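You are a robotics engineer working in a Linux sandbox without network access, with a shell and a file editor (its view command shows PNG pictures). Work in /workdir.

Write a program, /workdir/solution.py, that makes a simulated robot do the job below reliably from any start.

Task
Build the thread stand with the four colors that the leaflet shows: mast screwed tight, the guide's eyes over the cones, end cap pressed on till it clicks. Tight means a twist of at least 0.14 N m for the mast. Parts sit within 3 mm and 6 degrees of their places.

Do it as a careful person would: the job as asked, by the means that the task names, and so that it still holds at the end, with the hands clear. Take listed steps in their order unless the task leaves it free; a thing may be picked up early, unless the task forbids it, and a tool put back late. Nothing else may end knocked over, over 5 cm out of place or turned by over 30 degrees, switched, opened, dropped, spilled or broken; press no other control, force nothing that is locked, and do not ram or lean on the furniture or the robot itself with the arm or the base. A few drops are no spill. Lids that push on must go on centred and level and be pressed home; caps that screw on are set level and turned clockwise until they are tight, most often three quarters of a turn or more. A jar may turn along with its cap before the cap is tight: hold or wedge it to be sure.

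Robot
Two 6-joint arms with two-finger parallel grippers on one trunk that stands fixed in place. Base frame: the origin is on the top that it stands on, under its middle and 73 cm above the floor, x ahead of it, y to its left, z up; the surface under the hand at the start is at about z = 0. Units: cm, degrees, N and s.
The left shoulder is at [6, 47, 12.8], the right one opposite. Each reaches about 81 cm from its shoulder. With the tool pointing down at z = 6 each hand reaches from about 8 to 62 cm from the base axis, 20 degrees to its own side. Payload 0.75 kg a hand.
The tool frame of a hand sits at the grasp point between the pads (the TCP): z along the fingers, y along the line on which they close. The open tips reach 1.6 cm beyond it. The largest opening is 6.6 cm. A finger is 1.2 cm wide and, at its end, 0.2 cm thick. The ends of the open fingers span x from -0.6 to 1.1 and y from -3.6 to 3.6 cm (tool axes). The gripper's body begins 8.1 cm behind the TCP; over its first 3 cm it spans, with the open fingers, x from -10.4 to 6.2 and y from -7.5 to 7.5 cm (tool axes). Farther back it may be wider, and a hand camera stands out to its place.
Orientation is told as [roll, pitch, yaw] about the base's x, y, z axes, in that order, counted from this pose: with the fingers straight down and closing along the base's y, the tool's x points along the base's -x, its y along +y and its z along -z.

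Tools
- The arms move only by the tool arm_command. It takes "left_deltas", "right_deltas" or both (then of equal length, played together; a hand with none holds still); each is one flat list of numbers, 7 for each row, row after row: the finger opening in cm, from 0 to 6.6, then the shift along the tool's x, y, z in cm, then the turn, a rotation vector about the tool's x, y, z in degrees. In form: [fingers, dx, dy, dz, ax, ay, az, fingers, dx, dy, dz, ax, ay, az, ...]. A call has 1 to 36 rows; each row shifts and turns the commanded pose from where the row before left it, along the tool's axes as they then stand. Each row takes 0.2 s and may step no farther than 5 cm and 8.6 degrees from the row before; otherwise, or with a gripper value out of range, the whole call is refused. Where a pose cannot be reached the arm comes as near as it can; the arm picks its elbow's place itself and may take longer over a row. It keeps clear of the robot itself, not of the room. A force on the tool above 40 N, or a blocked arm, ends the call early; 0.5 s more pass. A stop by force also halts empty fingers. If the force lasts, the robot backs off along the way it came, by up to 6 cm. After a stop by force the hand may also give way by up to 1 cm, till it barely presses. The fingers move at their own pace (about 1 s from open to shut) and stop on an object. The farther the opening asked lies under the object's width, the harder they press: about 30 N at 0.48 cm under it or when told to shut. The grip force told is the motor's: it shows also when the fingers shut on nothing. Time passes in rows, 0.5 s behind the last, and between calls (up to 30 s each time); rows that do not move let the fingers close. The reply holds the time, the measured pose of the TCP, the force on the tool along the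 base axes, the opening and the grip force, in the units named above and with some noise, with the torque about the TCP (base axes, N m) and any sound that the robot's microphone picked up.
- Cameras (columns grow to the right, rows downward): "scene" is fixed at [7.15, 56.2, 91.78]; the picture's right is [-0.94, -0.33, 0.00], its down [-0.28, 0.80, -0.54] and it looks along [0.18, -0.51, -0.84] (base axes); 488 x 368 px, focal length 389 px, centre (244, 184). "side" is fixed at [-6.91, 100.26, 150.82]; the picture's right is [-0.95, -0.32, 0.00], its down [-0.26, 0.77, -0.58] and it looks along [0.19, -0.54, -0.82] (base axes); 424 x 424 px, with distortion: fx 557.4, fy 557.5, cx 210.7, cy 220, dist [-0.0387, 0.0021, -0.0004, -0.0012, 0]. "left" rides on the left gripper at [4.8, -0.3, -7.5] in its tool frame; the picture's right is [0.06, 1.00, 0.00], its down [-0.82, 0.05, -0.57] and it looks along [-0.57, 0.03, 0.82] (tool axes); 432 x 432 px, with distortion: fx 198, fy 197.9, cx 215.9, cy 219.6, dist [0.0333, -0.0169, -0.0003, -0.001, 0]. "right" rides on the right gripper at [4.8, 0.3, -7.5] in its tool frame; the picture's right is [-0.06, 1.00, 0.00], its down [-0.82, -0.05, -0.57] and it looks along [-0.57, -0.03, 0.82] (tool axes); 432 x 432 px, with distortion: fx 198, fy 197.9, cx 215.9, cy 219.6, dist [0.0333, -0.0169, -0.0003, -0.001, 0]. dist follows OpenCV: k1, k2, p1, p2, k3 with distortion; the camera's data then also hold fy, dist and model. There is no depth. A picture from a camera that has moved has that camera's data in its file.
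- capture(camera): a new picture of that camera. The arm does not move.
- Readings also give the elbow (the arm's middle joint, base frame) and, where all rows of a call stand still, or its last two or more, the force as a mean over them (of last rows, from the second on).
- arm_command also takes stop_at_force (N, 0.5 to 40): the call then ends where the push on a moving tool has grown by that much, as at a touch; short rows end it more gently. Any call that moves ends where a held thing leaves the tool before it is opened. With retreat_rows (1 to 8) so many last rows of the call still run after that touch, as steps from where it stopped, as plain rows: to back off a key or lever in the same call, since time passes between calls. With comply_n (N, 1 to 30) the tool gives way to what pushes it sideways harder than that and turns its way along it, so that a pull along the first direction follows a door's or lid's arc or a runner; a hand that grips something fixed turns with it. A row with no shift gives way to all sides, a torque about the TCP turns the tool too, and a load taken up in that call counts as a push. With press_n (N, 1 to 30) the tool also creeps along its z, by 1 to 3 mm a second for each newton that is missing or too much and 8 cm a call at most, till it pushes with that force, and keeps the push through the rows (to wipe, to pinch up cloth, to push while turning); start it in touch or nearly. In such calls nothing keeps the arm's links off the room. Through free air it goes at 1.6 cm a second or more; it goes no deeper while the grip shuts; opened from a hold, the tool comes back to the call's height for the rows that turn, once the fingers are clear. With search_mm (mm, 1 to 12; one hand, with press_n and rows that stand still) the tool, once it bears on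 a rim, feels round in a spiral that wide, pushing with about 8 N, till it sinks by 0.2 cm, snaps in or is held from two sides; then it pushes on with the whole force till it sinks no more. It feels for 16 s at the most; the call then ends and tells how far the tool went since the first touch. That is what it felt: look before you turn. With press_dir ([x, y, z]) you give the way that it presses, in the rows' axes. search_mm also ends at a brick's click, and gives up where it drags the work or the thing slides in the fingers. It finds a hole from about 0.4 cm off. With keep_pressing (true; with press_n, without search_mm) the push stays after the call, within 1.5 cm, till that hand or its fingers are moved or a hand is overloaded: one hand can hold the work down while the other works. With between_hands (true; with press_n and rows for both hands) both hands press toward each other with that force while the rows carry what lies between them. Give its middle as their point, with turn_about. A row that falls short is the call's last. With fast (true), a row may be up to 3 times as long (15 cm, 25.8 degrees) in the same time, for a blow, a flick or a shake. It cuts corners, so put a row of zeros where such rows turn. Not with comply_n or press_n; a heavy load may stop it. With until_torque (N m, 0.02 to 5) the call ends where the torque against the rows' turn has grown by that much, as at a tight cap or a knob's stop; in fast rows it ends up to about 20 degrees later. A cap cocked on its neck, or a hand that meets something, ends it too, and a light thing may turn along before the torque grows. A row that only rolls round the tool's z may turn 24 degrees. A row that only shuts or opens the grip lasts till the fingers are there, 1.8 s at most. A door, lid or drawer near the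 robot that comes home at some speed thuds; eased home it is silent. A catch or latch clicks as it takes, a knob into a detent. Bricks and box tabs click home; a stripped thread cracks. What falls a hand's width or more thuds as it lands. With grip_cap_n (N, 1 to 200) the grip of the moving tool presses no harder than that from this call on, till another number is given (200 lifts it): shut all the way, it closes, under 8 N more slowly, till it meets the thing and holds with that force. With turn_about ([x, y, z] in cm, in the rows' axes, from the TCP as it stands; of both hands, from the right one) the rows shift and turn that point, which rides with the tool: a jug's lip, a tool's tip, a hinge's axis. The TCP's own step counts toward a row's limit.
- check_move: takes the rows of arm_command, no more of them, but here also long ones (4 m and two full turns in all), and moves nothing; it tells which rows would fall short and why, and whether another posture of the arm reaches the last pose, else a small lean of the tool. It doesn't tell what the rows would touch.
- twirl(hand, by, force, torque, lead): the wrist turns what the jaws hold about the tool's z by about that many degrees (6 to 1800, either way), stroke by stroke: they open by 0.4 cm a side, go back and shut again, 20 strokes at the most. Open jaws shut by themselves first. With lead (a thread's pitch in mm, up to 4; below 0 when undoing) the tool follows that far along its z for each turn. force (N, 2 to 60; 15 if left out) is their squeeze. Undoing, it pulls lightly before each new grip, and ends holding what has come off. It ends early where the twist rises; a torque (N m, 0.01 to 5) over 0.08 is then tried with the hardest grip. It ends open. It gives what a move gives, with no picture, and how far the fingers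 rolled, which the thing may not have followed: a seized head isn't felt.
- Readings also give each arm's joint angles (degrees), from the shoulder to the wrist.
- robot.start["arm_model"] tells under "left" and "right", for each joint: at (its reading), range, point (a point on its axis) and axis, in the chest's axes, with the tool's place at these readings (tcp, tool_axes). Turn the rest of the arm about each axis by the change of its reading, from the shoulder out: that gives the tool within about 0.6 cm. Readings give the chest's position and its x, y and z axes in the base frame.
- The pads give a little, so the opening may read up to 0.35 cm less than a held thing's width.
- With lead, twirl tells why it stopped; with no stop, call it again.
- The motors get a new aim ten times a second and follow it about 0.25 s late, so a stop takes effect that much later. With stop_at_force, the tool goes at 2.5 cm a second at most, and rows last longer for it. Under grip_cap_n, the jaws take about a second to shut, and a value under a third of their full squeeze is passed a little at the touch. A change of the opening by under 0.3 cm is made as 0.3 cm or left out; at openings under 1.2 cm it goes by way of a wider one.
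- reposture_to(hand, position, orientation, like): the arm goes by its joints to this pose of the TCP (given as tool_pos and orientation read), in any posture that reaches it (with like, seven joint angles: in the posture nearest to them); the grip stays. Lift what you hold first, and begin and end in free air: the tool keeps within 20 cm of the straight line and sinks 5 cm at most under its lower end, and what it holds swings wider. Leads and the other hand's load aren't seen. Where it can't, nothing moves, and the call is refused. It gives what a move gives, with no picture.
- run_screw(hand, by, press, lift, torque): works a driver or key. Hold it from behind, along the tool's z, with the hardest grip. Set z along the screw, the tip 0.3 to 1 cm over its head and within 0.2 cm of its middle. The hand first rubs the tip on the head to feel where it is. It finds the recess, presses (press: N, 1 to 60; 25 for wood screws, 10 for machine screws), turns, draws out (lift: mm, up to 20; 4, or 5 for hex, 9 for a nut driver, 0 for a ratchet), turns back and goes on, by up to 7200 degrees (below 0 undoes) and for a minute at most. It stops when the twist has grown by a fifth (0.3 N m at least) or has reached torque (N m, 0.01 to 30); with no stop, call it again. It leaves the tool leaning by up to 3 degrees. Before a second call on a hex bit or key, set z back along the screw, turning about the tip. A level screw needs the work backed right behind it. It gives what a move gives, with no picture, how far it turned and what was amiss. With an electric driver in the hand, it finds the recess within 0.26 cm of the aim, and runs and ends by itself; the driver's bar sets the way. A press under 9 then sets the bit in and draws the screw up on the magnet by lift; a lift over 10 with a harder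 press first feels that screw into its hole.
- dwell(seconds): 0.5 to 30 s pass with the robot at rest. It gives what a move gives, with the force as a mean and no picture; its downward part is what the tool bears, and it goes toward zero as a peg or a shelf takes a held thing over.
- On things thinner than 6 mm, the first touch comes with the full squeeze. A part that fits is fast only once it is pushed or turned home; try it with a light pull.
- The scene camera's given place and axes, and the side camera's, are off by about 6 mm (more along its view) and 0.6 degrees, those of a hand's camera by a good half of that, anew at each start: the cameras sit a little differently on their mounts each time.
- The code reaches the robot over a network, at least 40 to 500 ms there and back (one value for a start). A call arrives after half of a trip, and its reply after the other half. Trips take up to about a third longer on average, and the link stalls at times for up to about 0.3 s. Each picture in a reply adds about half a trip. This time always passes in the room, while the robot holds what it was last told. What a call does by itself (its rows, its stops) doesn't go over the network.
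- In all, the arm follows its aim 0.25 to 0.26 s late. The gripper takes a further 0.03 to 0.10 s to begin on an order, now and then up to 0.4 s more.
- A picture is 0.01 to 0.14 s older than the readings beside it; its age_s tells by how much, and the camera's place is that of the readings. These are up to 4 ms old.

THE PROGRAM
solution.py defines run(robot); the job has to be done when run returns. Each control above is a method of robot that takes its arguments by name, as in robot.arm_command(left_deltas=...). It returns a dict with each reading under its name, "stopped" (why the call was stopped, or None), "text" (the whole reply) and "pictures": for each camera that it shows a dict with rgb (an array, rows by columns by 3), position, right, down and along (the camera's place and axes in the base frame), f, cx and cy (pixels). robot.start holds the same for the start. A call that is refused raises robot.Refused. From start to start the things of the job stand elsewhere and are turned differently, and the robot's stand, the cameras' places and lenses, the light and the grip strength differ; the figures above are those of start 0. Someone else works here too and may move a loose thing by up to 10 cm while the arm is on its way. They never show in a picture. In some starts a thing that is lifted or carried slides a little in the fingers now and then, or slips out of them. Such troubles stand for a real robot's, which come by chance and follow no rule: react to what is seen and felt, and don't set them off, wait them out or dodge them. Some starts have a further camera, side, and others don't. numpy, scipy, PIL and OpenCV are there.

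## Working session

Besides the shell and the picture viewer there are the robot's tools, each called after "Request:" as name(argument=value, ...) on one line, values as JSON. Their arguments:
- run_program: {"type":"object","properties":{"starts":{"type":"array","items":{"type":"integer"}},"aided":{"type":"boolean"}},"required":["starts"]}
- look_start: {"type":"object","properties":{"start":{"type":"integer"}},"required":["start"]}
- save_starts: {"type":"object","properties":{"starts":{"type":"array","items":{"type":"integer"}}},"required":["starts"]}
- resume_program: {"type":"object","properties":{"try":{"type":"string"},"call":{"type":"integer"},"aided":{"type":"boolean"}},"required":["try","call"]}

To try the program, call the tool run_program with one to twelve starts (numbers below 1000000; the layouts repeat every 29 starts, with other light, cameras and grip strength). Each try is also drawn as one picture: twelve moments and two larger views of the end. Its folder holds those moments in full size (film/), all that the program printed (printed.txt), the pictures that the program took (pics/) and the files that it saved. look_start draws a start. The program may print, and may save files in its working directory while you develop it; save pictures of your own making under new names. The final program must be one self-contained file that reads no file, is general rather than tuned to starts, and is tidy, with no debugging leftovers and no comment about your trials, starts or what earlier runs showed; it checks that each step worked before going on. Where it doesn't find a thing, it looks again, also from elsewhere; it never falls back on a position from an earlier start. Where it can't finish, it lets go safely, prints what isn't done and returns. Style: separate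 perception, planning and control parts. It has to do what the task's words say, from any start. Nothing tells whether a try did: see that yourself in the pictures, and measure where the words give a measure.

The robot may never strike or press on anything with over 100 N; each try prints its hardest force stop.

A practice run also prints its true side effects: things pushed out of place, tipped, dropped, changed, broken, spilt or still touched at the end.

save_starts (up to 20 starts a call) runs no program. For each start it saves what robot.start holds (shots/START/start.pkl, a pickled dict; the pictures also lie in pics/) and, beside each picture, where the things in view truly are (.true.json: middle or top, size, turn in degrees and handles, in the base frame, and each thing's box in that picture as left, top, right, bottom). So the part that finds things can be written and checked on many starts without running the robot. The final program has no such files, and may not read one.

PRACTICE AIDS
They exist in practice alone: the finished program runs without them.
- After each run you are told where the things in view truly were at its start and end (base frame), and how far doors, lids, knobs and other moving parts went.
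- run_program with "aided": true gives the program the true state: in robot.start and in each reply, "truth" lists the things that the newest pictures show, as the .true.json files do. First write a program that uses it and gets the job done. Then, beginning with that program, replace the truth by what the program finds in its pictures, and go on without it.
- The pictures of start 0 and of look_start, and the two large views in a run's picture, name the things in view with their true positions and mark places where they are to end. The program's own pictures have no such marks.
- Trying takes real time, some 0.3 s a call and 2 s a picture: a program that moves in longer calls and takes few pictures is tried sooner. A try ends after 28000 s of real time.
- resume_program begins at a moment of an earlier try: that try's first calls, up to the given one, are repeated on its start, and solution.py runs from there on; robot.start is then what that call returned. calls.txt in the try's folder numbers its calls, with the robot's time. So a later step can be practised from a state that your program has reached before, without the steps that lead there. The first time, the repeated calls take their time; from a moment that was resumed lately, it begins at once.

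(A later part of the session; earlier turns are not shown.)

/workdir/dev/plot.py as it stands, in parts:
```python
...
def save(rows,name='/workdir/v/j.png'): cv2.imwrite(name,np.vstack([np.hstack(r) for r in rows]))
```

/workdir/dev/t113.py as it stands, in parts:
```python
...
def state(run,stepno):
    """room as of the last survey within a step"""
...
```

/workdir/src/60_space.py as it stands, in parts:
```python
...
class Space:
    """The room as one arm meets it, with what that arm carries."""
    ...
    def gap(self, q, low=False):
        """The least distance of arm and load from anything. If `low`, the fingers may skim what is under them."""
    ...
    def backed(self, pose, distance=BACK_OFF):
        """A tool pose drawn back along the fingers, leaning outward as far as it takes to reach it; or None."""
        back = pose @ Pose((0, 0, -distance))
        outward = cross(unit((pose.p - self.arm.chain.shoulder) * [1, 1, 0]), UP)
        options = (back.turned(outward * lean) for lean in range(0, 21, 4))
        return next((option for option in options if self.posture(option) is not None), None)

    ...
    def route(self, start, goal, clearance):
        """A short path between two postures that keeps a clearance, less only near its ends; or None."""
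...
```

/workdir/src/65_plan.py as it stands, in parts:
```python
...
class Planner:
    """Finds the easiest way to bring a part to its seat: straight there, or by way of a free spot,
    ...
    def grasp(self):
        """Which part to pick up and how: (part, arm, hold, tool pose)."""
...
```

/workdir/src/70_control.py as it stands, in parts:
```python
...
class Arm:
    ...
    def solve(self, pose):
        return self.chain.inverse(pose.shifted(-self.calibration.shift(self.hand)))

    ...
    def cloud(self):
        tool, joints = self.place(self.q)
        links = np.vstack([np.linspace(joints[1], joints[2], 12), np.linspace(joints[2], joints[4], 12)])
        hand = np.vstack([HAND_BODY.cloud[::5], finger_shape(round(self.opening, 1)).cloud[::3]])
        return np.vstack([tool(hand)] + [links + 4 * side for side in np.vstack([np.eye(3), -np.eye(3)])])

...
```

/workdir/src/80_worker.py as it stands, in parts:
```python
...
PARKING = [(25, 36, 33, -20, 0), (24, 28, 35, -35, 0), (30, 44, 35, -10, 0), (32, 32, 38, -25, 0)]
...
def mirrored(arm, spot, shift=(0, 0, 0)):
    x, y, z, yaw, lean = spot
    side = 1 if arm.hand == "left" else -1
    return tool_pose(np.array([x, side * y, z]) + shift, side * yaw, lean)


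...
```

```bash
cd /workdir && cat runs/053_start11/printed.txt | tail -20; awk '/^STEP 10/,0' runs/053_start11/note.txt | cut -c1-200 | head -120; cat dev/rec.py | head -120
```

```text
The leaflet shows: blue, white, black, beige
cone holder: the cone holder is no longer where it was
cone holder: dropped on purpose
cone holder: dropped on purpose
blue cone: dropped on purpose
end cap: dropped on purpose
end cap: there is no free way for the right hand
end cap: there is no free way for the right hand
end cap: there is no free way for the right hand
end cap: there is no free way for the right hand
end cap: there is no free way for the right hand
Stopped: gave up on the end cap. Not done: end cap.
STEP 10 end cap MB 272
  #548 939.7s  l n15 [40.69, 30.18, 9.41] [-0.2, -23.8, -80.6] F[1.3, -0.5, 2.5] T[0.07, 0.12, -0.1] g6.61/0 
 travelled left [-0.07 -0.15  0.14]
  #550 942.8s  l n10 [39.34, 29.23, 9.55] [1.9, -24.2, -31.0] F[6.6, -3.2, -0.3] T[0.03, 0.16, 0.01] g6.61/0 
 travelled left [0.04 0.1  0.21]
  #552 946.0s  l n10 [39.41, 27.05, 9.3] [2.3, -25.8, 19.3] F[-3.5, 5.1, 0.4] T[-0.14, 0.01, -0.05] g6.61/0 
 travelled left [-0.08 -0.07 -0.38]
INSPECTED p[41.74 27.71  0.89] t0.0/140 y-0.0
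PICK end cap left lean 10 p[41.74 27.71  0.89] t0.0/140 y-0.0 q [ 29.  14. 113.  -1.  43.   4.]
  #554 949.7s  l n10 [40.47, 28.79, 8.75] [1.7, -8.8, -27.2] F[-6.4, 3.1, -1.3] T[-0.03, -0.14, 0.0] g4.19/0 
 travelled left [0.04 0.17 0.05]
 refit end cap v168 1 p[41.74 27.71  0.9 ] t0.0/152 y-0.0 moved [-0.01  0.    0.01] 0.91/39 
  #556 951.9s  l n5 [41.31, 28.06, 3.33] [1.8, -9.2, -27.7] F[1.5, -0.5, 2.8] T[0.02, 0.14, 0.05] g4.19/0 
  #557 952.8s  l n1 [41.42, 28.13, 2.85] [2.1, -9.2, -28.1] F[1.7, -0.3, 3.5] T[0.05, 0.17, 0.02] g4.19/0 
 settled 1 [0.08 0.01 0.04]
  #558 954.4s  l n2 [41.36, 28.18, 2.67] [2.1, -8.8, -28.1] F[-1.6, 1.3, 3.0] T[-0.1, -0.12, 0.02] g2.09/23 
  #559 956.3s  l n6 [41.11, 28.12, 6.64] [1.9, -8.5, -28.1] F[0.6, -0.6, -4.8] T[-0.06, -0.18, -0.06] g2.09/23 
 load v169 slid [-0.02 -0.    0.08] turned [0.05 0.08 0.04] 0.90/28   g2.09
INSERT left q [71. 17. 60. -3. 94. 15.]
  #561 959.1s  l n6 [39.58, 25.7, 19.37] [2.3, -8.3, -36.3] F[1.7, -0.3, -4.5] T[-0.12, -0.13, -0.01] g2.09/23 
DROP end cap p[39.88 25.1  17.53] t0.4/-28 y-9.0
  #562 960.4s  l n2 [39.56, 25.69, 19.61] [2.5, -8.7, -36.5] F[3.3, -1.9, -0.7] T[0.05, 0.15, 0.05] g3.58/0 
TEXT heard: thud
  #563 962.0s  l n2 [39.59, 25.66, 19.65] [2.4, -8.9, -36.5] F[4.6, -3.0, 0.0] T[0.15, 0.08, -0.04] g0.00/18 
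TROUBLE dropped on purpose ['outer', 'insert', 'outer', 'travel', '_follow2']
  #564 962.9s {'grip_cap_n': 200} l n1 [39.59, 25.66, 19.67] [2.4, -8.9, -36.5] F[3.9, -3.1, -0.9] T[0.11, 0.1, -0.02] g0.00/18 r n1 [24.36, -36.35, 33.46] [0.7, -0.4, 19.7] F[-0.2, -0.7, 1.0] T[0.0, 
  #565 964.0s  l n2 [39.72, 25.58, 19.72] [2.5, -9.4, -36.5] F[4.8, -3.2, 3.1] T[0.03, 0.13, -0.01] g0.00/18 
  #566 965.8s  l n2 [39.72, 25.59, 19.72] [2.5, -9.4, -36.5] F[1.1, -0.5, -0.1] T[0.06, -0.02, 0.01] g2.00/0 
SURVEY 0
  #567 968.4s  l n9 [24.76, 36.73, 33.36] [1.8, 0.3, -20.4] F[-0.1, -0.4, -3.8] T[-0.04, -0.16, 0.0] g2.00/0 
 travelled left [-0.14  0.19  0.41]
  #568 970.8s  l n8 [27.16, 17.34, 31.27] [1.8, 1.2, -35.6] F[-3.3, 6.6, -5.5] T[-0.03, -0.01, -0.04] g6.55/0 
 travelled left [ 0.08 -0.14 -0.66]
  #569 973.1s  r n8 [27.14, -16.84, 31.17] [-0.2, 1.5, 35.2] F[-3.9, -4.7, -3.9] T[-0.17, 0.14, 0.01] g6.59/0 
 travelled right [ 0.26  0.23 -0.81]
  #570 974.1s  l n1 [27.1, 17.72, 32.08] [2.1, 0.6, -35.4] F[-0.1, -0.3, -3.1] T[-0.18, -0.06, -0.03] g6.55/0 r n1 [26.92, -17.17, 32.31] [0.3, 0.2, 35.2] F[1.4, -0.7, -4.2] T[0.19, -0.1, 0.05] g6.59/
  #573 977.4s  l n9 [31.06, 19.18, 31.88] [0.5, 13.7, -80.4] F[-5.6, 6.9, -7.5] T[-0.13, -0.11, -0.06] g6.55/0 r n9 [31.1, -18.9, 31.89] [0.4, 12.2, 80.1] F[-5.8, -7.1, -7.1] T[0.15, -0.08, 0.01] g6.5
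  #576 984.1s  l n26 [29.86, 24.57, 32.28] [-0.7, -1.4, 99.3] F[4.6, -5.6, 6.1] T[0.13, 0.07, 0.01] g6.55/0 r n26 [29.67, -24.1, 32.31] [-0.1, 0.2, -99.3] F[5.3, 5.3, 5.7] T[-0.19, 0.08, -0.02] g6.59/
  #579 988.4s  l n14 [26.1, 22.47, 32.06] [1.8, -16.3, 9.3] F[2.0, -3.9, 3.2] T[0.02, 0.08, 0.03] g6.55/0 r n14 [25.93, -18.05, 31.51] [-1.0, -14.1, -10.1] F[0.3, 0.4, 3.3] T[-0.07, 0.09, -0.04] g6.59
  #582 991.2s  l n7 [34.95, 32.07, 31.6] [1.8, 8.4, -20.4] F[-6.1, 2.6, -4.9] T[-0.05, -0.17, 0.03] g6.55/0 r n7 [35.08, -28.14, 32.06] [0.1, 7.2, 20.0] F[-6.6, -3.8, -6.4] T[0.02, -0.23, -0.06] g6.59
  #585 995.9s  l n16 [35.57, 40.29, 33.24] [0.6, 3.3, 79.4] F[5.9, -1.1, 5.6] T[-0.03, 0.05, -0.04] g6.55/0 r n16 [35.61, -36.29, 33.24] [0.1, 5.2, -79.4] F[7.9, 1.8, 4.7] T[-0.09, 0.17, 0.02] g6.59/0
  #588 999.2s  l n9 [29.6, 49.18, 33.17] [2.1, 9.7, 29.8] F[5.8, 0.3, 3.9] T[-0.01, -0.14, -0.02] g6.55/0 r n9 [29.88, -44.93, 33.07] [0.0, 10.2, -30.2] F[6.1, 0.9, 4.1] T[0.03, -0.2, -0.07] g6.59/0 
  #591 1004.0s  l n16 [37.66, 52.16, 31.19] [-1.9, -10.1, -70.2] F[-5.7, -2.4, -4.4] T[0.0, 0.19, -0.01] g6.55/0 r n16 [38.05, -48.1, 31.52] [1.2, -11.8, 70.0] F[-4.3, 1.1, -2.6] T[-0.03, 0.12, -0.02]
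 refit base v177 7 p[26.15  1.46  0.89] t0.3/170 y71.9 moved [-0.03  0.02  0.02] 0.98/482 
 refit peg block v178 7 p[27.3  41.59  0.82] t0.0/94 y-0.1 moved [ 0.02 -0.02 -0.02] 0.90/357 
 refit red cone v179 7 p[ 26.17 -28.63   1.01] t0.0/16 y0.0 moved [0.04 0.01 0.  ] 0.94/501 
STOCK 15 board [34.68  1.85 -0.11] 
   leaflet p[52.86 13.73  0.  ] t0.0/77 y0.3 
   base p[26.15  1.46  0.89] t0.3/170 y71.9 
   peg block p[27.3  41.59  0.82] t0.0/94 y-0.1 
   red cone p[ 26.17 -28.63   1.01] t0.0/16 y0.0 
   cone holder p[ 25.15 -10.06   2.48] t0.6/156 y40.5 
   cone holder p[27.36 -2.89  2.6 ] t0.3/-55 y-70.0 
   cone holder p[29.73  4.19  2.6 ] t0.4/-99 y-113.1 
   cone holder p[32.01 11.32  2.54] t0.2/153 y-99.3 
   blue cone p[25.08 -9.76  2.95] t0.4/-123 y59.6 
   white cone p[27.51 -2.98  3.08] t0.1/-73 y41.8 
   black cone p[29.78  4.52  2.88] t0.1/-72 y34.3 
   beige cone p[32.16 11.27  2.92] t0.0/-141 y51.8 
   mast p[22.61  2.61  3.77] t0.2/-29 y71.9 
   thread guide p[22.67  2.58 23.66] t3.8/-18 y71.7 
   end cap p[39.16 21.29  2.9 ] t180.0/-23 y-180.0
  #594 1008.8s  r n10 [24.49, -36.22, 33.36] [0.2, -0.4, 20.7] F[3.8, 2.8, 3.4] T[0.12, -0.1, 0.04] g6.59/0 
 travelled right [-0.4  -0.24  0.43]
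  #595 1012.5s  l n13 [38.49, 23.81, 9.42] [0.0, -23.3, -90.1] F[0.5, -0.6, 2.4] T[0.03, -0.09, 0.0] g6.55/0 
 travelled left [-0.15 -0.24  0.16]
  #597 1015.6s  l n10 [37.14, 23.23, 9.53] [1.8, -24.0, -40.6] F[5.9, -3.7, -0.8] T[0.05, 0.13, 0.05] g6.55/0 
 travelled left [0.15 0.14 0.2 ]
  #599 1019.1s  l n11 [38.65, 21.58, 9.64] [2.2, -10.4, 10.3] F[-5.2, 4.7, -1.0] T[-0.16, -0.07, 0.01] g6.55/0 
 travelled left [-0.08 -0.05 -0.28]
INSPECTED p[39.16 21.29  2.9 ] t180.0/-32 y-180.0
PICK end cap left lean 142 p[39.16 21.29  2.9 ] t180.0/-32 y-180.0 q [22. 32. 92. 35. 77. 50.]
  #601 1025.7s  l n12 [42.04, 24.81, 7.17] [1.2, 37.0, 42.3] F[1.6, 0.3, 2.7] T[0.05, 0.09, -0.04] g4.16/0 
 travelled left [ 0.16  0.16 -0.06]
 refit end cap v189 1 p[39.15 21.27  2.9 ] t180.0/-55 y179.8 moved [-0.01 -0.02 -0.  ] 0.98/42 
  #603 1027.8s  l n5 [39.25, 22.14, 3.04] [1.4, 37.6, 41.7] F[1.9, 0.3, 1.9] T[0.05, 0.15, -0.08] g4.16/0 
  #604 1028.7s  l n1 [39.24, 22.07, 2.48] [1.3, 37.6, 42.0] F[1.2, 0.7, 3.3] T[0.07, 0.15, -0.09] g4.16/0 
 settled 1 [ 0.09 -0.02 -0.06]
  #605 1030.2s  l n2 [39.14, 22.1, 2.41] [1.5, 37.8, 42.2] F[-1.2, 1.1, 3.2] T[0.03, -0.12, 0.02] g2.11/22 
  #606 1032.2s  l n6 [38.98, 22.2, 6.31] [1.7, 38.1, 41.9] F[-0.9, -0.8, -5.2] T[-0.1, -0.12, 0.06] g2.11/23 
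 load v190 slid [ 0.06 -0.06 -0.08] turned [-0.04  0.34 -0.06] 0.97/30   g2.11
PUTDOWN left p[26.2  18.21  2.64] t128.0/-140 y40.2
  #608 1040.7s  l n30 [25.93, 18.64, 6.61] [-0.8, -51.1, -141.4] F[1.6, 0.4, 2.9] T[0.05, 0.11, -0.13] g2.11/23 
 travelled left [ 0.22 -0.01  0.15]
 load v191 slid [-0.1   0.02  0.12] turned [ 0.05  1.23 -0.05] 0.81/25   g2.11
  #610 1042.7s  l n4 [25.67, 18.6, 3.2] [0.1, -51.6, -142.6] F[1.7, 0.4, 2.8] T[0.05, 0.15, -0.13] g2.11/23 
  #611 1044.2s  l n4 [25.63, 18.59, 2.55] [-0.4, -52.4, -141.5] F[-2.0, 3.8, 13.4] T[0.17, -0.05, -0.01] g2.11/23 
  #612 1045.3s  l n2 [25.64, 18.59, 2.55] [-0.4, -52.5, -141.5] F[0.3, 0.2, -1.1] T[0.0, -0.02, 0.04] g2.11/23 
  #613 1046.7s  l n2 [25.65, 18.58, 2.55] [-0.4, -52.5, -141.5] F[0.2, 0.4, -0.5] T[-0.01, 0.0, 0.0] g3.60/0 
  #614 1048.6s  l n6 [29.3, 21.6, 6.13] [-0.8, -52.6, -141.0] F[-0.9, 0.4, -4.9] T[0.0, -0.12, 0.12] g3.60/0 
 refit end cap v192 1 p[26.49 18.4   2.03] t90.6/-139 y-48.8 moved [ 0.15  0.03 -0.01] 0.98/42 
  #616 1051.9s  l n10 [25.95, 20.63, 9.84] [0.3, -23.7, -108.4] F[6.3, -3.8, -0.5] T[0.03, 0.14, -0.04] g6.61/0 
 travelled left [-0.14  0.09  0.42]
  #618 1055.4s  l n11 [24.23, 20.16, 9.11] [1.6, -23.0, -58.7] F[-0.1, 0.3, 3.4] T[0.15, 0.12, 0.0] g6.61/0 
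 travelled left [-0.03 -0.01 -0.37]
  #620 1059.5s  l n14 [23.55, 17.53, 9.86] [1.3, -26.7, 12.4] F[-1.0, 5.8, -1.0] T[-0.17, 0.03, -0.06] g6.61/0 
 travelled left [-0.06  0.14 -0.04]
INSPECTED p[26.45 18.34  1.98] t90.0/-140 y-140.4
PICK end cap right lean 55 p[26.45 18.34  1.98] t90.0/-140 y-140.4 q [ 80.  57.  43. -27.  55.  50.]
  #622 1067.2s  l n12 [24.7, 36.43, 33.24] [1.6, -0.2, -20.5] F[-0.1, 0.1, -3.0] T[-0.07, -0.14, 0.01] g6.61/0 
 travelled left [-0.21 -0.11  0.28]
TROUBLE there is no free way for the right hand ['fit', 'outer', 'pick', 'outer', 'travel']
  #623 1070.2s {'grip_cap_n': 200} l n1 [24.69, 36.41, 33.31] [1.5, -0.3, -20.4] F[-0.4, 0.0, -3.3] T[-0.04, -0.17, 0.04] g6.61/0 r n1 [24.24, -36.36, 33.32] [0.0, -0.3, 20.4] F[-1.0, -0.3, -1.5] T[0.
SURVEY 1
  #624 1072.6s  l n8 [30.22, 17.62, 31.23] [2.2, 2.1, -35.6] F[-4.6, 5.8, -6.1] T[0.05, 0.1, -0.04] g6.61/0 
 travelled left [ 0.2   0.15 -0.73]
  #625 1074.9s  r n8 [30.49, -16.55, 31.28] [0.5, 1.2, 35.1] F[-5.2, -6.3, -6.6] T[0.13, -0.17, 0.01] g6.59/0 
 travelled right [ 0.62  0.52 -0.72]
  #626 1076.1s  l n2 [30.06, 17.5, 32.12] [1.6, 0.1, -35.6] F[1.2, -1.5, -0.4] T[0.08, 0.17, -0.02] g6.61/0 r n2 [29.79, -17.21, 32.38] [0.0, 0.5, 35.2] F[7.0, 6.8, 6.2] T[0.13, 0.01, 0.05] g6.59/0 
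  #629 1079.3s  l n9 [33.91, 19.21, 31.79] [0.4, 13.9, -80.2] F[-3.9, 2.6, -2.7] T[0.04, 0.07, -0.03] g6.61/0 r n9 [33.94, -19.05, 31.73] [0.3, 12.0, 80.3] F[-6.3, -9.1, -7.6] T[0.21, -0.09, 0.06] g6.
  #632 1086.0s  l n26 [32.82, 24.52, 32.38] [-0.6, -1.5, 99.5] F[6.3, -5.5, 5.6] T[0.08, 0.1, 0.0] g6.61/0 r n26 [32.77, -24.16, 32.27] [-0.3, 0.0, -99.7] F[5.8, 5.6, 5.7] T[-0.18, 0.12, 0.0] g6.59/0 
  #635 1090.3s  l n14 [29.1, 22.36, 32.01] [1.8, -15.7, 9.3] F[3.4, -5.6, 4.5] T[0.04, 0.11, 0.06] g6.61/0 r n14 [28.83, -18.14, 31.95] [-0.6, -14.6, -10.0] F[3.4, 6.2, 4.2] T[-0.08, 0.15, 0.02] g6.59
  #638 1093.3s  l n7 [37.85, 32.18, 31.8] [1.9, 8.2, -20.0] F[-5.1, 2.5, -3.7] T[-0.01, -0.1, 0.01] g6.61/0 r n7 [38.01, -28.1, 31.67] [0.2, 7.6, 20.2] F[-7.2, -2.9, -6.9] T[0.0, -0.13, -0.02] g6.59/0
  #641 1097.9s  l n16 [38.68, 40.17, 33.22] [0.5, 3.3, 78.9] F[7.6, -1.6, 6.1] T[0.0, 0.16, -0.09] g6.61/0 r n16 [38.72, -36.18, 33.3] [0.2, 5.1, -79.7] F[7.9, 2.7, 5.9] T[-0.13, 0.16, 0.01] g6.59/0 
  #644 1101.2s  l n9 [32.59, 49.25, 33.0] [2.2, 10.0, 30.1] F[6.5, 0.2, 4.4] T[0.03, -0.21, 0.04] g6.61/0 r n9 [32.73, -44.91, 33.14] [0.1, 10.2, -30.0] F[6.3, 0.4, 4.1] T[0.04, -0.16, -0.01] g6.59/0 
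  #647 1106.0s  l n16 [40.67, 52.0, 31.38] [-1.8, -10.1, -70.3] F[-6.4, -1.3, -5.4] T[-0.05, 0.18, -0.04] g6.61/0 r n16 [41.08, -48.12, 31.48] [1.3, -11.7, 69.7] F[-5.9, 1.6, -4.2] T[-0.01, 0.24, 0.04
 refit base v196 5 p[26.15  1.48  0.87] t0.3/169 y71.9 moved [ 0.    0.02 -0.02] 0.98/360 
 refit peg block v204 6 p[27.31 41.6   0.81] t0.0/8 y-0.1 moved [ 0.    0.01 -0.01] 0.92/331 
 refit red cone v203 7 p[ 26.17 -28.62   1.01] t0.0/17 y0.0 moved [0. 0. 0.] 0.94/520 
 refit end cap v202 5 p[26.43 18.36  2.  ] t90.0/-139 y-139.8 moved [-0.02  0.01  0.02] 0.99/110 
import resource, pickle, time, traceback, json
np.set_printoptions(suppress=True, linewidth=200)
REC = {'views': [], 'calls': [], 'marks': {}, 'fits': []}
RESUME = None
NOTE = open('note.txt', 'a')
def note(*a): print(*[np.round(x, 2) if isinstance(x, (np.ndarray, float, np.floating)) else x for x in a], file=NOTE, flush=True)
def pp(p): return 'p%s t%.1f/%.0f y%.1f' % (np.round(p.p, 2), p.tilt, heading(p.axis), p.yaw)
def pr(p): return None if p is None else (p.p, p.R)
SHAPES = {s.name: s for s in INVENTORY}
def pstate(parts): return [(p.shape.name, pr(p.pose), pr(p.seat)) for p in parts]
def unstate(l):
    out = []
    for n, p, s in l: out.append(Part(SHAPES[n], Pose(*p))); out[-1].seat = s and Pose(*s)
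    return out
def _slim(v):
    d = dict(v.__dict__); d.pop('cache'); d.pop('pixels')
    for k in ('read', 'pose', 'tool', 'read_tool'): d[k] = pr(d[k])
    d['carried'] = pstate(v.carried); return d
def wrap_method(owner, name, before=None, after=None):
    inner = getattr(owner, name)
    def outer(*a, **k):
        state = before(*a, **k) if before else None
        r = inner(*a, **k)
        if after: after(state, r, *a, **k)
        return r
    setattr(owner, name, outer)
def _pic(_, v, self, arm):
    v.index = len(REC['views']); v.call = self.robot.n; REC['views'].append(v); cv2.imwrite('v%d.png' % v.index, v.pixels)
    if v.index > 70 or v.index > 18 and REC.get('step') is not None:
        for i, old in enumerate(REC['views'][:-20] if REC.get('step') is None else REC['views'][:-2]):
            if not isinstance(old, dict): REC['views'][i] = _slim(old)
wrap_method(Hands, 'picture', after=_pic)
def _look(_, v, self, arm): v.parts = pstate(self.room.parts); v.board = pr(self.room.board)
wrap_method(Worker, 'look', after=_look)
LAST = []
_fit_pose = fit_pose
def fit_pose(*a, **k):
    f = _fit_pose(*a, **k); LAST.append(f); return f
def _refit0(self, part, views): LAST.clear(); return part.pose
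def _refit1(old, r, self, part, views):
    note(' refit', part.shape.name, 'v%d' % views[0].index, len(views), pp(part.pose), 'moved', part.pose.p - old.p, ' '.join('%.2f/%d' % (f.share, f.count) for f in LAST[:1] + ([best_fit(LAST[1:])] if LAST[1:] else [])), '' if r else 'FAILED')
    REC['fits'].append((part.shape.name, [v.index for v in views], pr(old), pr(part.pose)))
wrap_method(Room, 'refit', _refit0, _refit1)
_fit_load = fit_load
def fit_load(view, load, others):
    old = load.pose; LAST.clear(); ok = _fit_load(view, load, others)
    if not LAST: note(' blind', 'v%d' % view.index, 'g%.2f' % view.opening); return ok
    f = best_fit(LAST); turn = rotvec(load.pose.R @ old.R.T); g = old.local([0, 0, 0])
    note(' load', 'v%d' % view.index, 'slid', load.pose(g), 'turned', turn, '%.2f/%d' % (f.share, f.count), 'WIDE' if len(LAST) > 5 else '', '' if ok else 'LOST', 'g%.2f' % view.opening); return ok
wrap_method(Worker, 'pick', lambda self, part, arm, hold, tool, lift: note('PICK', part.shape.name, arm.hand, 'lean %.0f' % hold.lean, pp(part.pose), 'q', arm.solve(tool).round(0)))
wrap_method(Worker, 'put_down', lambda self, arm, tool: note('PUTDOWN', arm.hand, pp(tool)))
wrap_method(Worker, 'inspect', after=lambda _, r, self, part: note('INSPECTED', pp(part.pose)))
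wrap_method(Worker, 'survey', lambda self, turn, step=None: note('SURVEY', turn))
wrap_method(Worker, 'settle', lambda self, *a: self.hands.robot.n, lambda n, r, self, arm, pose, tol: note(' settled', self.hands.robot.n - n, arm.pose.p - pose.p))
wrap_method(Worker, 'travel', after=lambda _, r, self, arm, pose: note(' travelled', arm.hand, arm.pose.p - pose.p))
wrap_method(Room, 'take_stock', after=lambda _, r, self, *a: note('STOCK', len(self.parts), 'board', self.calibration.x[-3:], *['\n   %s %s' % (p.shape.name, pp(p.pose)) for p in self.parts]))
wrap_method(Calibration, 'solve', after=lambda _, r, *a: note('CALIB', r))
wrap_method(Assembler, 'insert', lambda self, arm, step, tool: (mark(self, 'insert%d' % REC['step']), note('INSERT', arm.hand, 'q', arm.solve(tool).round(0))))
TRACE = []
def _nudge(*a): TRACE.append(a[-3].pose(a[-1]))
wrap_method(Hands, 'nudge', _nudge)
def _feel(_, r, self, arm, foot, top, up, play):
    T = np.array(TRACE + [arm.pose(foot)]) - top(foot); h = T @ up
    note('FEEL', r[0], 'off', r[1][:2], 'h', h, 'side', np.linalg.norm(T - h[:, None] * up, axis=1), 'Fz', arm.force[2])
wrap_method(Assembler, 'feel', lambda *a: TRACE.clear(), _feel)
wrap_method(Search, 'likeliest', after=lambda _, r, self: r.any() and note('AIMED', r))
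wrap_method(Assembler, 'lower', after=lambda _, r, self, arm, seat: note('LOWER', r, seat.local(arm.pose(arm.load.pose.p)), 'F', arm.force))
wrap_method(Assembler, 'press_cap', lambda self: (mark(self, 'press'), note('DOME')), lambda _, r, self: note('PRESS True'))
wrap_method(Assembler, 'start_thread', lambda self, arm: arm.pose, lambda q, r, self, arm: note('THREAD', rotvec(arm.pose.R @ q.R.T), arm.pose.p - q.p, arm.torque))
wrap_method(Assembler, 'screw', lambda self: (mark(self, 'screw'), note('SCREW')))
wrap_method(Assembler, 'straddle', lambda self, mast: note('STRADDLE'))
wrap_method(Assembler, 'turn_mast', after=lambda _, r, *a, **k: note('STROKE', k, r[0], r[1]))
wrap_method(Assembler, 'tighten', after=lambda _, r, self, arm, path: note('TIGHTEN', r, arm.hand, arm.torque, 'lean', angle_between(arm.pose.axis, -UP)))
wrap_method(Assembler, 'align_guide', lambda self: (mark(self, 'align'), note('ALIGN')), lambda _, r, self: note('ALIGNED', pp(self.room.one(GUIDE).seat)))
def _seated(_, r, self, step):
    if r: note('SEATED', step.shape.name, *[pp(step.seat.inverse() @ p.seat) for p in self.room.all(step.shape) if p.seat and step.accepts(self.room.one(BASE).pose, p.pose)])
wrap_method(Assembler, 'seated', after=_seated)
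def _trouble(self, text): Exception.__init__(self, text); note('TROUBLE', text, [f.name for f in traceback.extract_stack()[-6:-1]])
Trouble.__init__ = _trouble
def _persist(self, step, troubles): REC['step'] = step.index; mark(self, 'step%d' % step.index); note('STEP', step.index, step.shape.name, 'MB', resource.getrusage(resource.RUSAGE_SELF).ru_maxrss // 1024)
wrap_method(Assembler, 'persist', _persist)
_steps = assembly_steps
def assembly_steps(colours):
    steps = _steps(colours)
    for i, s in enumerate(steps): s.index = i
    return steps[RESUME[2]['step'] if RESUME else 0:]
def mark(c, name):
    cal = c.hands.calibration
    REC['marks'].setdefault(name, pickle.loads(pickle.dumps((c.hands.robot.n, dict(step=REC['step'], cal=(cal.x, cal.mean, cal.info), parts=pstate(c.room.parts), gains=c.hands.gains,
        arms=[(a.way, a.aim, None, a.grip, a.width, a.load and pstate([a.load])) for a in c.arms])))))
_read = Assembler.read_leaflet
def read_leaflet(c):
    if not RESUME: return _read(c)
    s = RESUME[2]; cal = c.hands.calibration; cal.x, cal.mean, cal.info = s['cal']; c.hands.gains = s['gains']; c.room.parts = unstate(s['parts']); c.hands.robot.n = RESUME[0]
    c.hands.note(c.hands.robot.dwell(seconds=.5))
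    for a, (a.way, a.aim, a.play, a.grip, a.width, l) in zip(c.arms, s['arms']): a.load = l and unstate(l)[0]
    if s.get('recover'):
        for a in c.arms:
            a.way = np.zeros(6); a.resume()
            if a.load: a.aim = a.read_q.copy()
        REC['step'] = s['step']; c.recover(); c.survey(0, assembly_steps(['blue', 'white', 'black', 'beige'])[0])
    for m in c.room.all(MAST): m.screwed = s['step'] >= 9
    return ['blue', 'white', 'black', 'beige']
Assembler.read_leaflet = read_leaflet
class Logged:
    def __init__(s, robot): s.r = robot; s.start = robot.start; s.Refused = robot.Refused; s.n = 0
    def __getattr__(s, name):
        def call(**k):
            try: r = getattr(s.r, name)(**k)
            except s.Refused as e: note('REFUSED', e); raise
            s.n += 1
            if name != 'capture':
                hs = [h for h in ('left', 'right') if h + '_deltas' in k]
                note('  #%d %.1fs' % (s.n, r['clock']), {a: b for a, b in k.items() if not a.endswith('_deltas')} or '', *[
                    '%s n%d %s %s F%s T%s g%.2f/%.0f' % (h[0], len(k.get(h + '_deltas', ())) // 7, r[h + '_tool_pos'], r[h + '_orientation'], r[h + '_contact_force'], r[h + '_torque'], r[h + '_opening'], r[h + '_gripper_force']) for h in hs], r['stopped'] or '')
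                extra = [l for l in r['text'].split('\n') if 'out of reach' in l or not l.startswith(('left', 'right', 'clock', 'chest', 'stops so far'))]
                if extra: note('TEXT', ' | '.join(extra)[:300])
                REC['calls'].append((s.n, k, {a: b for a, b in r.items() if a != 'pictures'}))
            elif r.get('truth'):
                REC['calls'].append((s.n, k, {'truth': r['truth']}))
```

```bash
cd /workdir/dev && cat t111.py | head -60; cat > t114.py <<'EOF'
from t113 import *
A,step=state('053_start11',10); P=Planner(A.room,A.arms,step)
part,arm,hold,tool=P.grasp(); print(arm.hand,hold.lean,tool.p,arm.solve(tool))
other=A.hands.other(arm)
for spot in PARKING:
    other.read_q=other.solve(mirrored(other,spot)); 
    try: other.q=other.read_q
    except Exception as e: pass
    arm.grip=hold.wide
    sp=Space(A.room,arm,hold.wide,None,extra=[other.cloud()]); sp0=Space(A.room,arm,hold.wide,None); sp1=Space(A.room,arm,6.6,None,extra=[other.cloud()])
    g=arm.solve(sp.backed(tool)); q0=arm.solve(mirrored(arm,PARKING[0]))
    print(spot,'gap',sp.gap(g,True),sp0.gap(g,True),sp1.gap(g,True),[ (s.route(q0,g,c) is not None) for s in (sp,sp0,sp1) for c in (3.5,1.5,.7)])
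EOF
OMP_NUM_THREADS=1 python3 t114.py; sed -n 1,170p ../src/70_control.py
```

```text
from S import *
class R: pass
def setup(run,mark):
    L=pickle.load(open(f'/workdir/runs/{run}/log.pkl','rb')); r=R(); r.start=L['start']; A=Assembler(r); s=L['marks'][mark][1]
    cal=A.hands.calibration; cal.x,cal.mean,cal.info=s['cal']; A.room.parts=[]
    for n,p,se in s['parts']: A.room.parts.append(Part(SHAPES[n],Pose(*p))); A.room.parts[-1].seat=se and Pose(*se)
    return A,assembly_steps(['blue','white','black','beige'])[s['step']]
def lying(p,tilt,az): return Pose(p,rot(UP*az)@rot([0,tilt,0]))
if __name__=='__main__':
  for run,pose in (('050_start162',lying((25.33,-52.73,2.9),96,-16)),('050_start159',lying((11.98,-9.25,2.83),96,166))):
    A,step=setup(run,'step6'); part=A.room.one(step.shape); part.pose=pose; P=Planner(A.room,A.arms,step)
    for arm in A.arms:
        for hold in step.handling.holds[4:]+round_holds(6,4.5,(-110,-96,-80,-65,65,80,96,110)):
            tools=[a@hold.pose for a in look_alikes(step.shape,pose)]
            tools=[t for t in tools if abs(t.R[2,1])<.1 and t.axis[2]<-.6]
            sp=P.space(arm,hold.wide,part)
            for t in tools:
                q=arm.solve(t)
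                if q is not None: print(run,arm.hand,'%.0f'%(hold.lean*np.sign(hold.pose.axis[0])),q.round(0),sp.posture(t) is not None,'gap %.1f'%sp.gap(q,True),'cost %.1f'%P.taking(arm,hold,pose,part)[0], 'fit %.1f'%P.fitting(arm,hold)[0])
  print(A.arms[0].chain.limits)
right 55.0 [25.23 17.3   2.86] [ 79.44  56.3   43.95 -26.12  54.02  49.09]
(25, 36, 33, -20, 0) gap 1.4799715596853282 1.4799715596853282 1.4799715596853282 [False, False, False, False, False, False, False, False, False]
(24, 28, 35, -35, 0) gap 1.4799715596853282 1.4799715596853282 1.4799715596853282 [False, False, False, False, False, False, False, False, False]
(30, 44, 35, -10, 0) gap 1.4799715596853282 1.4799715596853282 1.4799715596853282 [False, False, False, False, False, False, False, False, False]
(32, 32, 38, -25, 0) gap 1.4799715596853282 1.4799715596853282 1.4799715596853282 [False, False, False, False, False, False, False, False, False]
# ======================================================================================
# Control: moving soft arms accurately
# ======================================================================================
class Arm:
    """One arm. Its joints trail their commands by a sag and by a play that follows the last move."""
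    SAG = np.array([0.0, -0.88, -0.45, 0.0, 0.0, 0.0])
    PLAY = np.array([0.16, 0.75, 0.38, 0.17, 0.17, 0.16])
    FINE = np.array([0.0, 0.3, 0.3, 1.0, 1.0, 0.0])  # how fit each joint is for small steps
    STIFFNESS = np.array([43.0, 265.0, 227.0, 10.4, 37.0, 10.4])  # N m a radian

    def __init__(self, hand, calibration):
        self.hand, self.calibration, self.chain = hand, calibration, calibration.chains[hand]
        self.way, self.aim = np.zeros(6), None
        self.grip, self.load, self.width = FULL_OPENING, None, None

    def note(self, reply):
        turn = Rotation.from_euler("xyz", reply[self.hand + "_orientation"], degrees=True).as_matrix()
        self.read = Pose(reply[self.hand + "_tool_pos"], turn @ TOOL_DOWN)
        self.opening = reply[self.hand + "_opening"]
        self.force = np.array(reply[self.hand + "_contact_force"])
        self.torque = np.array(reply[self.hand + "_torque"])
        joints, finer = np.array(reply[self.hand + "_joint angles"])[Chain.JOINTS], self.chain.inverse(self.read)
        self.read_q = finer if finer is not None and np.abs(finer - joints).max() < 2 else joints

    def resume(self):
        """Takes the command to be where a free arm's would be."""
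        self.aim = self.read_q + self.SAG + self.way * self.PLAY

    @property
    def q(self):
        return self.read_q + self.calibration.offsets(self.hand, self.read_q)

    @property
    def pose(self):
        return self.place(self.q)[0]

    def place(self, q):
        """The true tool pose and a point on each joint's axis, for true joint angles."""
        tool, _, joints = self.chain.forward(q)
        return tool.shifted(self.calibration.shift(self.hand)), joints

    def solve(self, pose):
        return self.chain.inverse(pose.shifted(-self.calibration.shift(self.hand)))

    def line(self, start, goal):
        """Postures along a straight line between two tool poses."""
        count = int(max(np.linalg.norm(goal.p - start.p), np.linalg.norm(rotvec(start.R.T @ goal.R)) / 4) / 1.5) + 2
        path = [self.solve(start.toward(goal, share)) for share in np.linspace(0, 1, count)]
        if any(q is None for q in path):
            raise Trouble("a place is out of reach")

    def steer(self, q, point):
        """The joints' steps for each cm that a point of the tool is to go along x, y and z."""
        tool, axes, joints = self.chain.forward(q)
        return self.FINE[:, None] * np.linalg.pinv(Chain.jacobian(axes, joints, tool(point))[3:] * self.FINE)

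    def bend(self, q, force):
        """How far the joints' command must lie beyond a posture for the tool to push with a force."""
        tool, axes, joints = self.chain.forward(q)
        return np.degrees(cross(axes, tool.p - joints) @ force / 100 / self.STIFFNESS)

    def cloud(self):
        tool, joints = self.place(self.q)
        links = np.vstack([np.linspace(joints[1], joints[2], 12), np.linspace(joints[2], joints[4], 12)])
        hand = np.vstack([HAND_BODY.cloud[::5], finger_shape(round(self.opening, 1)).cloud[::3]])
        return np.vstack([tool(hand)] + [links + 4 * side for side in np.vstack([np.eye(3), -np.eye(3)])])

    def paced(self, path, speed):
        """The path cut into rows of at most `speed` cm, with a gentle start and end."""
        poses = [self.chain.forward(q)[0] for q in path]
        length = np.r_[0, np.cumsum([max(np.linalg.norm(b.p - a.p), 0.55 * np.linalg.norm(rotvec(a.R.T @ b.R)), 1e-6)
                                     for a, b in zip(poses, poses[1:])])]
        steps = next(s for s in (np.minimum(np.minimum(np.arange(1, n + 1), np.arange(n, 0, -1) - 0.4) / 2.5, 1)
                                 for n in itertools.count(1)) if speed * s.sum() >= length[-1])
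        at = np.cumsum(steps) / steps.sum() * length[-1]
        return np.stack([np.interp(at, length, path[:, j]) for j in range(6)], 1)

    def rows(self, postures):
        """The rows that take the arm through these true postures."""
        rows, last, pose = [], self.q, self.chain.forward(self.aim)[0]
        for q in postures:
            moves = np.abs(q - last) > 0.15 * self.PLAY
            self.way, last = np.where(moves, np.sign(q - last), self.way), np.where(moves, q, last)
            offsets = self.calibration.offsets(self.hand, q - self.calibration.offsets(self.hand, q))
            self.aim = q - offsets + self.SAG + self.way * self.PLAY
            goal = self.chain.forward(self.aim)[0]
            count = int(max(np.linalg.norm(goal.p - pose.p) / 4.9, np.linalg.norm(rotvec(pose.R.T @ goal.R)) / 8.5)) + 1
            for k in range(count):
                step = pose.toward(goal, k / count).inverse() @ pose.toward(goal, (k + 1) / count)
                rows.append([self.grip, *step.p, *rotvec(step.R)])
            pose = goal
        return rows

    def still(self, count=1):
        return [[self.grip, 0, 0, 0, 0, 0, 0]] * count


class Hands:
    """Both arms and their cameras."""

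    def __init__(self, robot):
        self.robot = robot
        self.calibration = Calibration({hand: Chain(robot.start, hand) for hand in ("left", "right")})
        self.arms = self.left, self.right = [Arm(hand, self.calibration) for hand in ("left", "right")]
        self.gains = {hand: np.ones(3) for hand in ("left", "right")}
        self.heard = ""
        self.note(robot.start)
        for arm in self.arms:
            arm.resume()

    def other(self, arm):
        return self.right if arm is self.left else self.left

    def note(self, reply):
        self.heard += str(reply.get("heard") or "")
        for arm in self.arms:
            arm.note(reply)
        return reply

    def send(self, rows, **options):
        """Plays rows for one or both arms; tells whether they ended at the torque asked for."""
        count = max(len(own) for own in rows.values())
        rows = {arm: own + arm.still(count - len(own)) for arm, own in rows.items()}
        for first in range(0, count, 36):
            deltas = {arm.hand + "_deltas": [float(v) for row in own[first:first + 36] for v in row]
                      for arm, own in rows.items()}
            stopped = self.note(self.robot.arm_command(**deltas, **options))["stopped"]
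            if stopped:
                for arm in rows:
                    arm.way, arm.aim = np.zeros(6), arm.read_q.copy()
                if "until_torque" in options and "torque" in stopped:
                    return True
                raise Trouble(stopped)
        return False

    def follow(self, paths, speed=3.5, free=True, **options):
        """Moves arms along paths of true postures. `free` tells that nothing is in the way."""
        stopped = self.send({arm: arm.rows(arm.paced(path, speed)) for arm, path in paths.items()}, **options)
        if free and not stopped:
            for arm in paths:
                arm.resume()
        return stopped

    def set_grip(self, arm, opening, **options):
        arm.grip = float(np.clip(opening, 0, FULL_OPENING))
        self.send({arm: arm.still(2)}, **options)

    def relax(self, arm):
        """Takes out of the command whatever pushes on the work, so that nothing springs on release."""
        arm.way = np.zeros(6)
        self.send({arm: arm.rows([arm.q]) + arm.still()})

    def nudge(self, arm, shift, point):
        """A small step of a point of the tool. It goes most of the way sideways, so as not to overshoot."""
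        q, arm.way = arm.q, arm.way * (arm.FINE > 0)
        self.follow({arm: np.array([q, q + arm.steer(q, point) @ (shift * [0.8, 0.8, 1.0])])})

    def picture(self, arm):
        picture = self.robot.capture(camera=arm.hand)["pictures"][arm.hand]
        view = View(picture, arm.hand, arm.read_q, arm.read, arm.opening)
        self.gains[arm.hand] = view.balance(self.gains[arm.hand])
        return view

    def look(self, arm):
        view = self.picture(arm)
        self.calibration.add(view)
        return view
```

```bash
cd /workdir && for n in 03 04 05; do cat runs/${n}*/printed.txt; done | grep -v -e "^The leaflet" -e "is built" | sed 's/^[a-z ]*cone:/cone:/' | sed -E 's/(red|beige|blue|black|white) cone/cone/g' | sort | uniq -c | sort -rn | head -50; grep -l "no free way" runs/0[345]*/printed.txt; ls start0/pics
```

```text
     29 cone: there is no cone that can be brought to its seat
     17 cone holder: a cone holder is no longer where it was
     14 thread guide: there is no thread guide that can be brought to its seat
     14 cone: dropped on purpose
     13 cone holder: dropped on purpose
     11 thread guide: the mast is not where it was
     11 cone holder: there is no cone holder that can be brought to its seat
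     10 mast: there is no mast that can be brought to its seat
     10 end cap: there is no end cap that can be brought to its seat
      9 cone: a cone is no longer where it was
      8 cone: the cone is not where it was
      7 end cap: stopped in row 3 (left hand): the force on the tool passed its limit at 40 N (the readings are from after the stop); the commanded pose is now the measured one
      7 end cap: dropped on purpose
      6 thread guide: there is no way to bring the thread guide to its seat
      6 end cap: the thread guide is not where it was
      6 end cap: the fingers did not close on the end cap as they should
      6 end cap: the end cap is not where it was
      6 Stopped: gave up on the thread guide. Not done: thread guide, end cap.
      6 Stopped: gave up on the end cap. Not done: end cap.
      5 end cap: there is no free way for the right hand
      4 thread guide: the fingers did not close on the thread guide as they should
      4 mast: stopped in row 3 (right hand): the held thing left the tool; the commanded pose is now the measured one
      3 thread guide: the thread guide is not where it was put
      3 thread guide: dropped on purpose
      3 mast: the base is not where it was
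      3 mast: stopped in row 6 (left hand): the held thing left the tool; the commanded pose is now the measured one
      3 mast: stopped in row 5 (left hand): the held thing left the tool; the commanded pose is now the measured one
      3 mast: stopped in row 1 (left hand): the force on the tool passed its limit at 40 N (the readings are from after the stop); the commanded pose is now the measured one
      3 cone holder: stopped in row 1 (left hand): the held thing left the tool; the commanded pose is now the measured one
      3 Stopped: gave up on the mast. Not done: mast, thread guide, end cap.
      3 SKIPPED 4
      2 thread guide: stopped in row 6 (left hand): the held thing left the tool; the commanded pose is now the measured one
      2 mast: the mast does not go onto its pin
      2 cone: the cone is no longer where it was
      2 cone: stopped in row 9 (right hand): the held thing left the tool; the commanded pose is now the measured one
      2 cone holder: the cone holder is no longer where it was
      2 cone holder: stopped in row 6 (left hand): the held thing left the tool; the commanded pose is now the measured one
      2 The hands are not parked: there is no room to set the thread guide down.
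      2 Stopped: gave up on the cone. Not done: cone, cone, mast, thread guide, end cap.
      2 SKIPPED 3
      1 thread guide: stopped in row 8 (left hand): the force on the tool passed its limit at 40 N (the readings are from after the stop); the commanded pose is now the measured one
      1 thread guide: stopped in row 6 (right hand): the held thing left the tool; the commanded pose is now the measured one
      1 thread guide: a place is out of reach
      1 stopped in row 3 (left hand): the force on the tool passed its limit at 40 N (the readings are from after the stop); the commanded pose is now the measured one
      1 mast: the mast is not where it was put
      1 mast: the mast does not get tight
      1 mast: the fingers did not close on the mast as they should
      1 mast: stopped in row 4 (left hand): the force on the tool passed its limit at 40 N (the readings are from after the stop); the commanded pose is now the measured one
      1 mast: stopped in row 3 (left hand): the force on the tool passed its limit at 40 N (the readings are from after the stop); the commanded pose is now the measured one
      1 mast: stopped in row 20 (right hand): the held thing left the tool; the commanded pose is now the measured one
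runs/053_start11/printed.txt
000_left.json
000_left.png
000_right.json
000_right.png
000_scene.json
000_scene.png
000_side.json
000_side.png
```

View /workdir/start0/pics/000_scene.png

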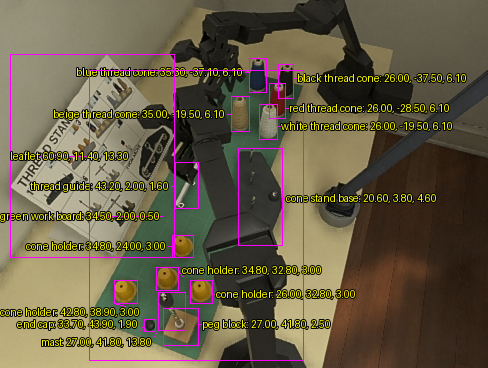

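```bash
cd /workdir && ls v | head -80; ls runs/050_start157 | head -30; ls runs/050_start157/film
```

```text
R.npy
a.txt
b.txt
cal_021_58.pkl
cal_021_60.pkl
cal_021_61.pkl
cal_021_64.pkl
cal_021_65.pkl
cal_021_66.pkl
cal_021_71.pkl
cal_021_74.pkl
cal_021_77.pkl
cal_021_81.pkl
cal_021_85.pkl
cal_021_86.pkl
dry1.txt
dry2.txt
dryA.txt
dryB.txt
j.png
loads.pkl
m.png
m1.png
m2.png
onpin.pkl
parts_58.pkl
parts_60.pkl
parts_61.pkl
parts_64.pkl
parts_65.pkl
parts_66.pkl
parts_71.pkl
parts_74.pkl
parts_77.pkl
parts_81.pkl
parts_85.pkl
parts_86.pkl
refits.txt
calls.txt
film
film.png
log.pkl
note.txt
pics
printed.txt
solution.py
v0.png
v1.png
v10.png
v11.png
v12.png
v13.png
v14.png
v15.png
v16.png
v17.png
v18.png
v19.png
v2.png
v20.png
v21.png
v22.png
v23.png
v24.png
v25.png
v26.png
v27.png
v28.png
00_0s.png
01_28s.png
02_79s.png
03_116s.png
04_148s.png
05_186s.png
06_238s.png
07_297s.png
08_372s.png
09_526s.png
10_648s.png
11_792s.png
```

```bash
cd /workdir && python3 - <<'EOF'
from PIL import Image
ims=[Image.open(f'runs/050_start157/v{i}.png').convert('RGB') for i in range(0,12)]
W=Image.new('RGB',(432*4,432*3))
for i,m in enumerate(ims): W.paste(m,(432*(i%4),432*(i//4)))
W.save('v/m.png')
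EOF
grep -n "LEAFLET" src/20_models.py
```

```text
140:LEAFLET_PLATES = [[(1.33, 1.85), (1.33, 5.6), (8.3, 8.53), (11.78, 8.53), (18.7, 5.6), (18.7, 1.85)],
142:LEAFLET = Shape("leaflet", [np.vstack([on_leaflet(plate), on_leaflet(plate, 0.02)]) for plate in LEAFLET_PLATES],
145:LEAFLET_CONES = [[(1.99, 24.05), (-12.87, 4.7)], [(3.97, 23.76), (-11.05, 4.4)],
147:LEAFLET_PAPER = [[(6.5, 24.0), (-15.0, 5.0)], [(6.5, 24.0), (-11.5, 7.2)],
```

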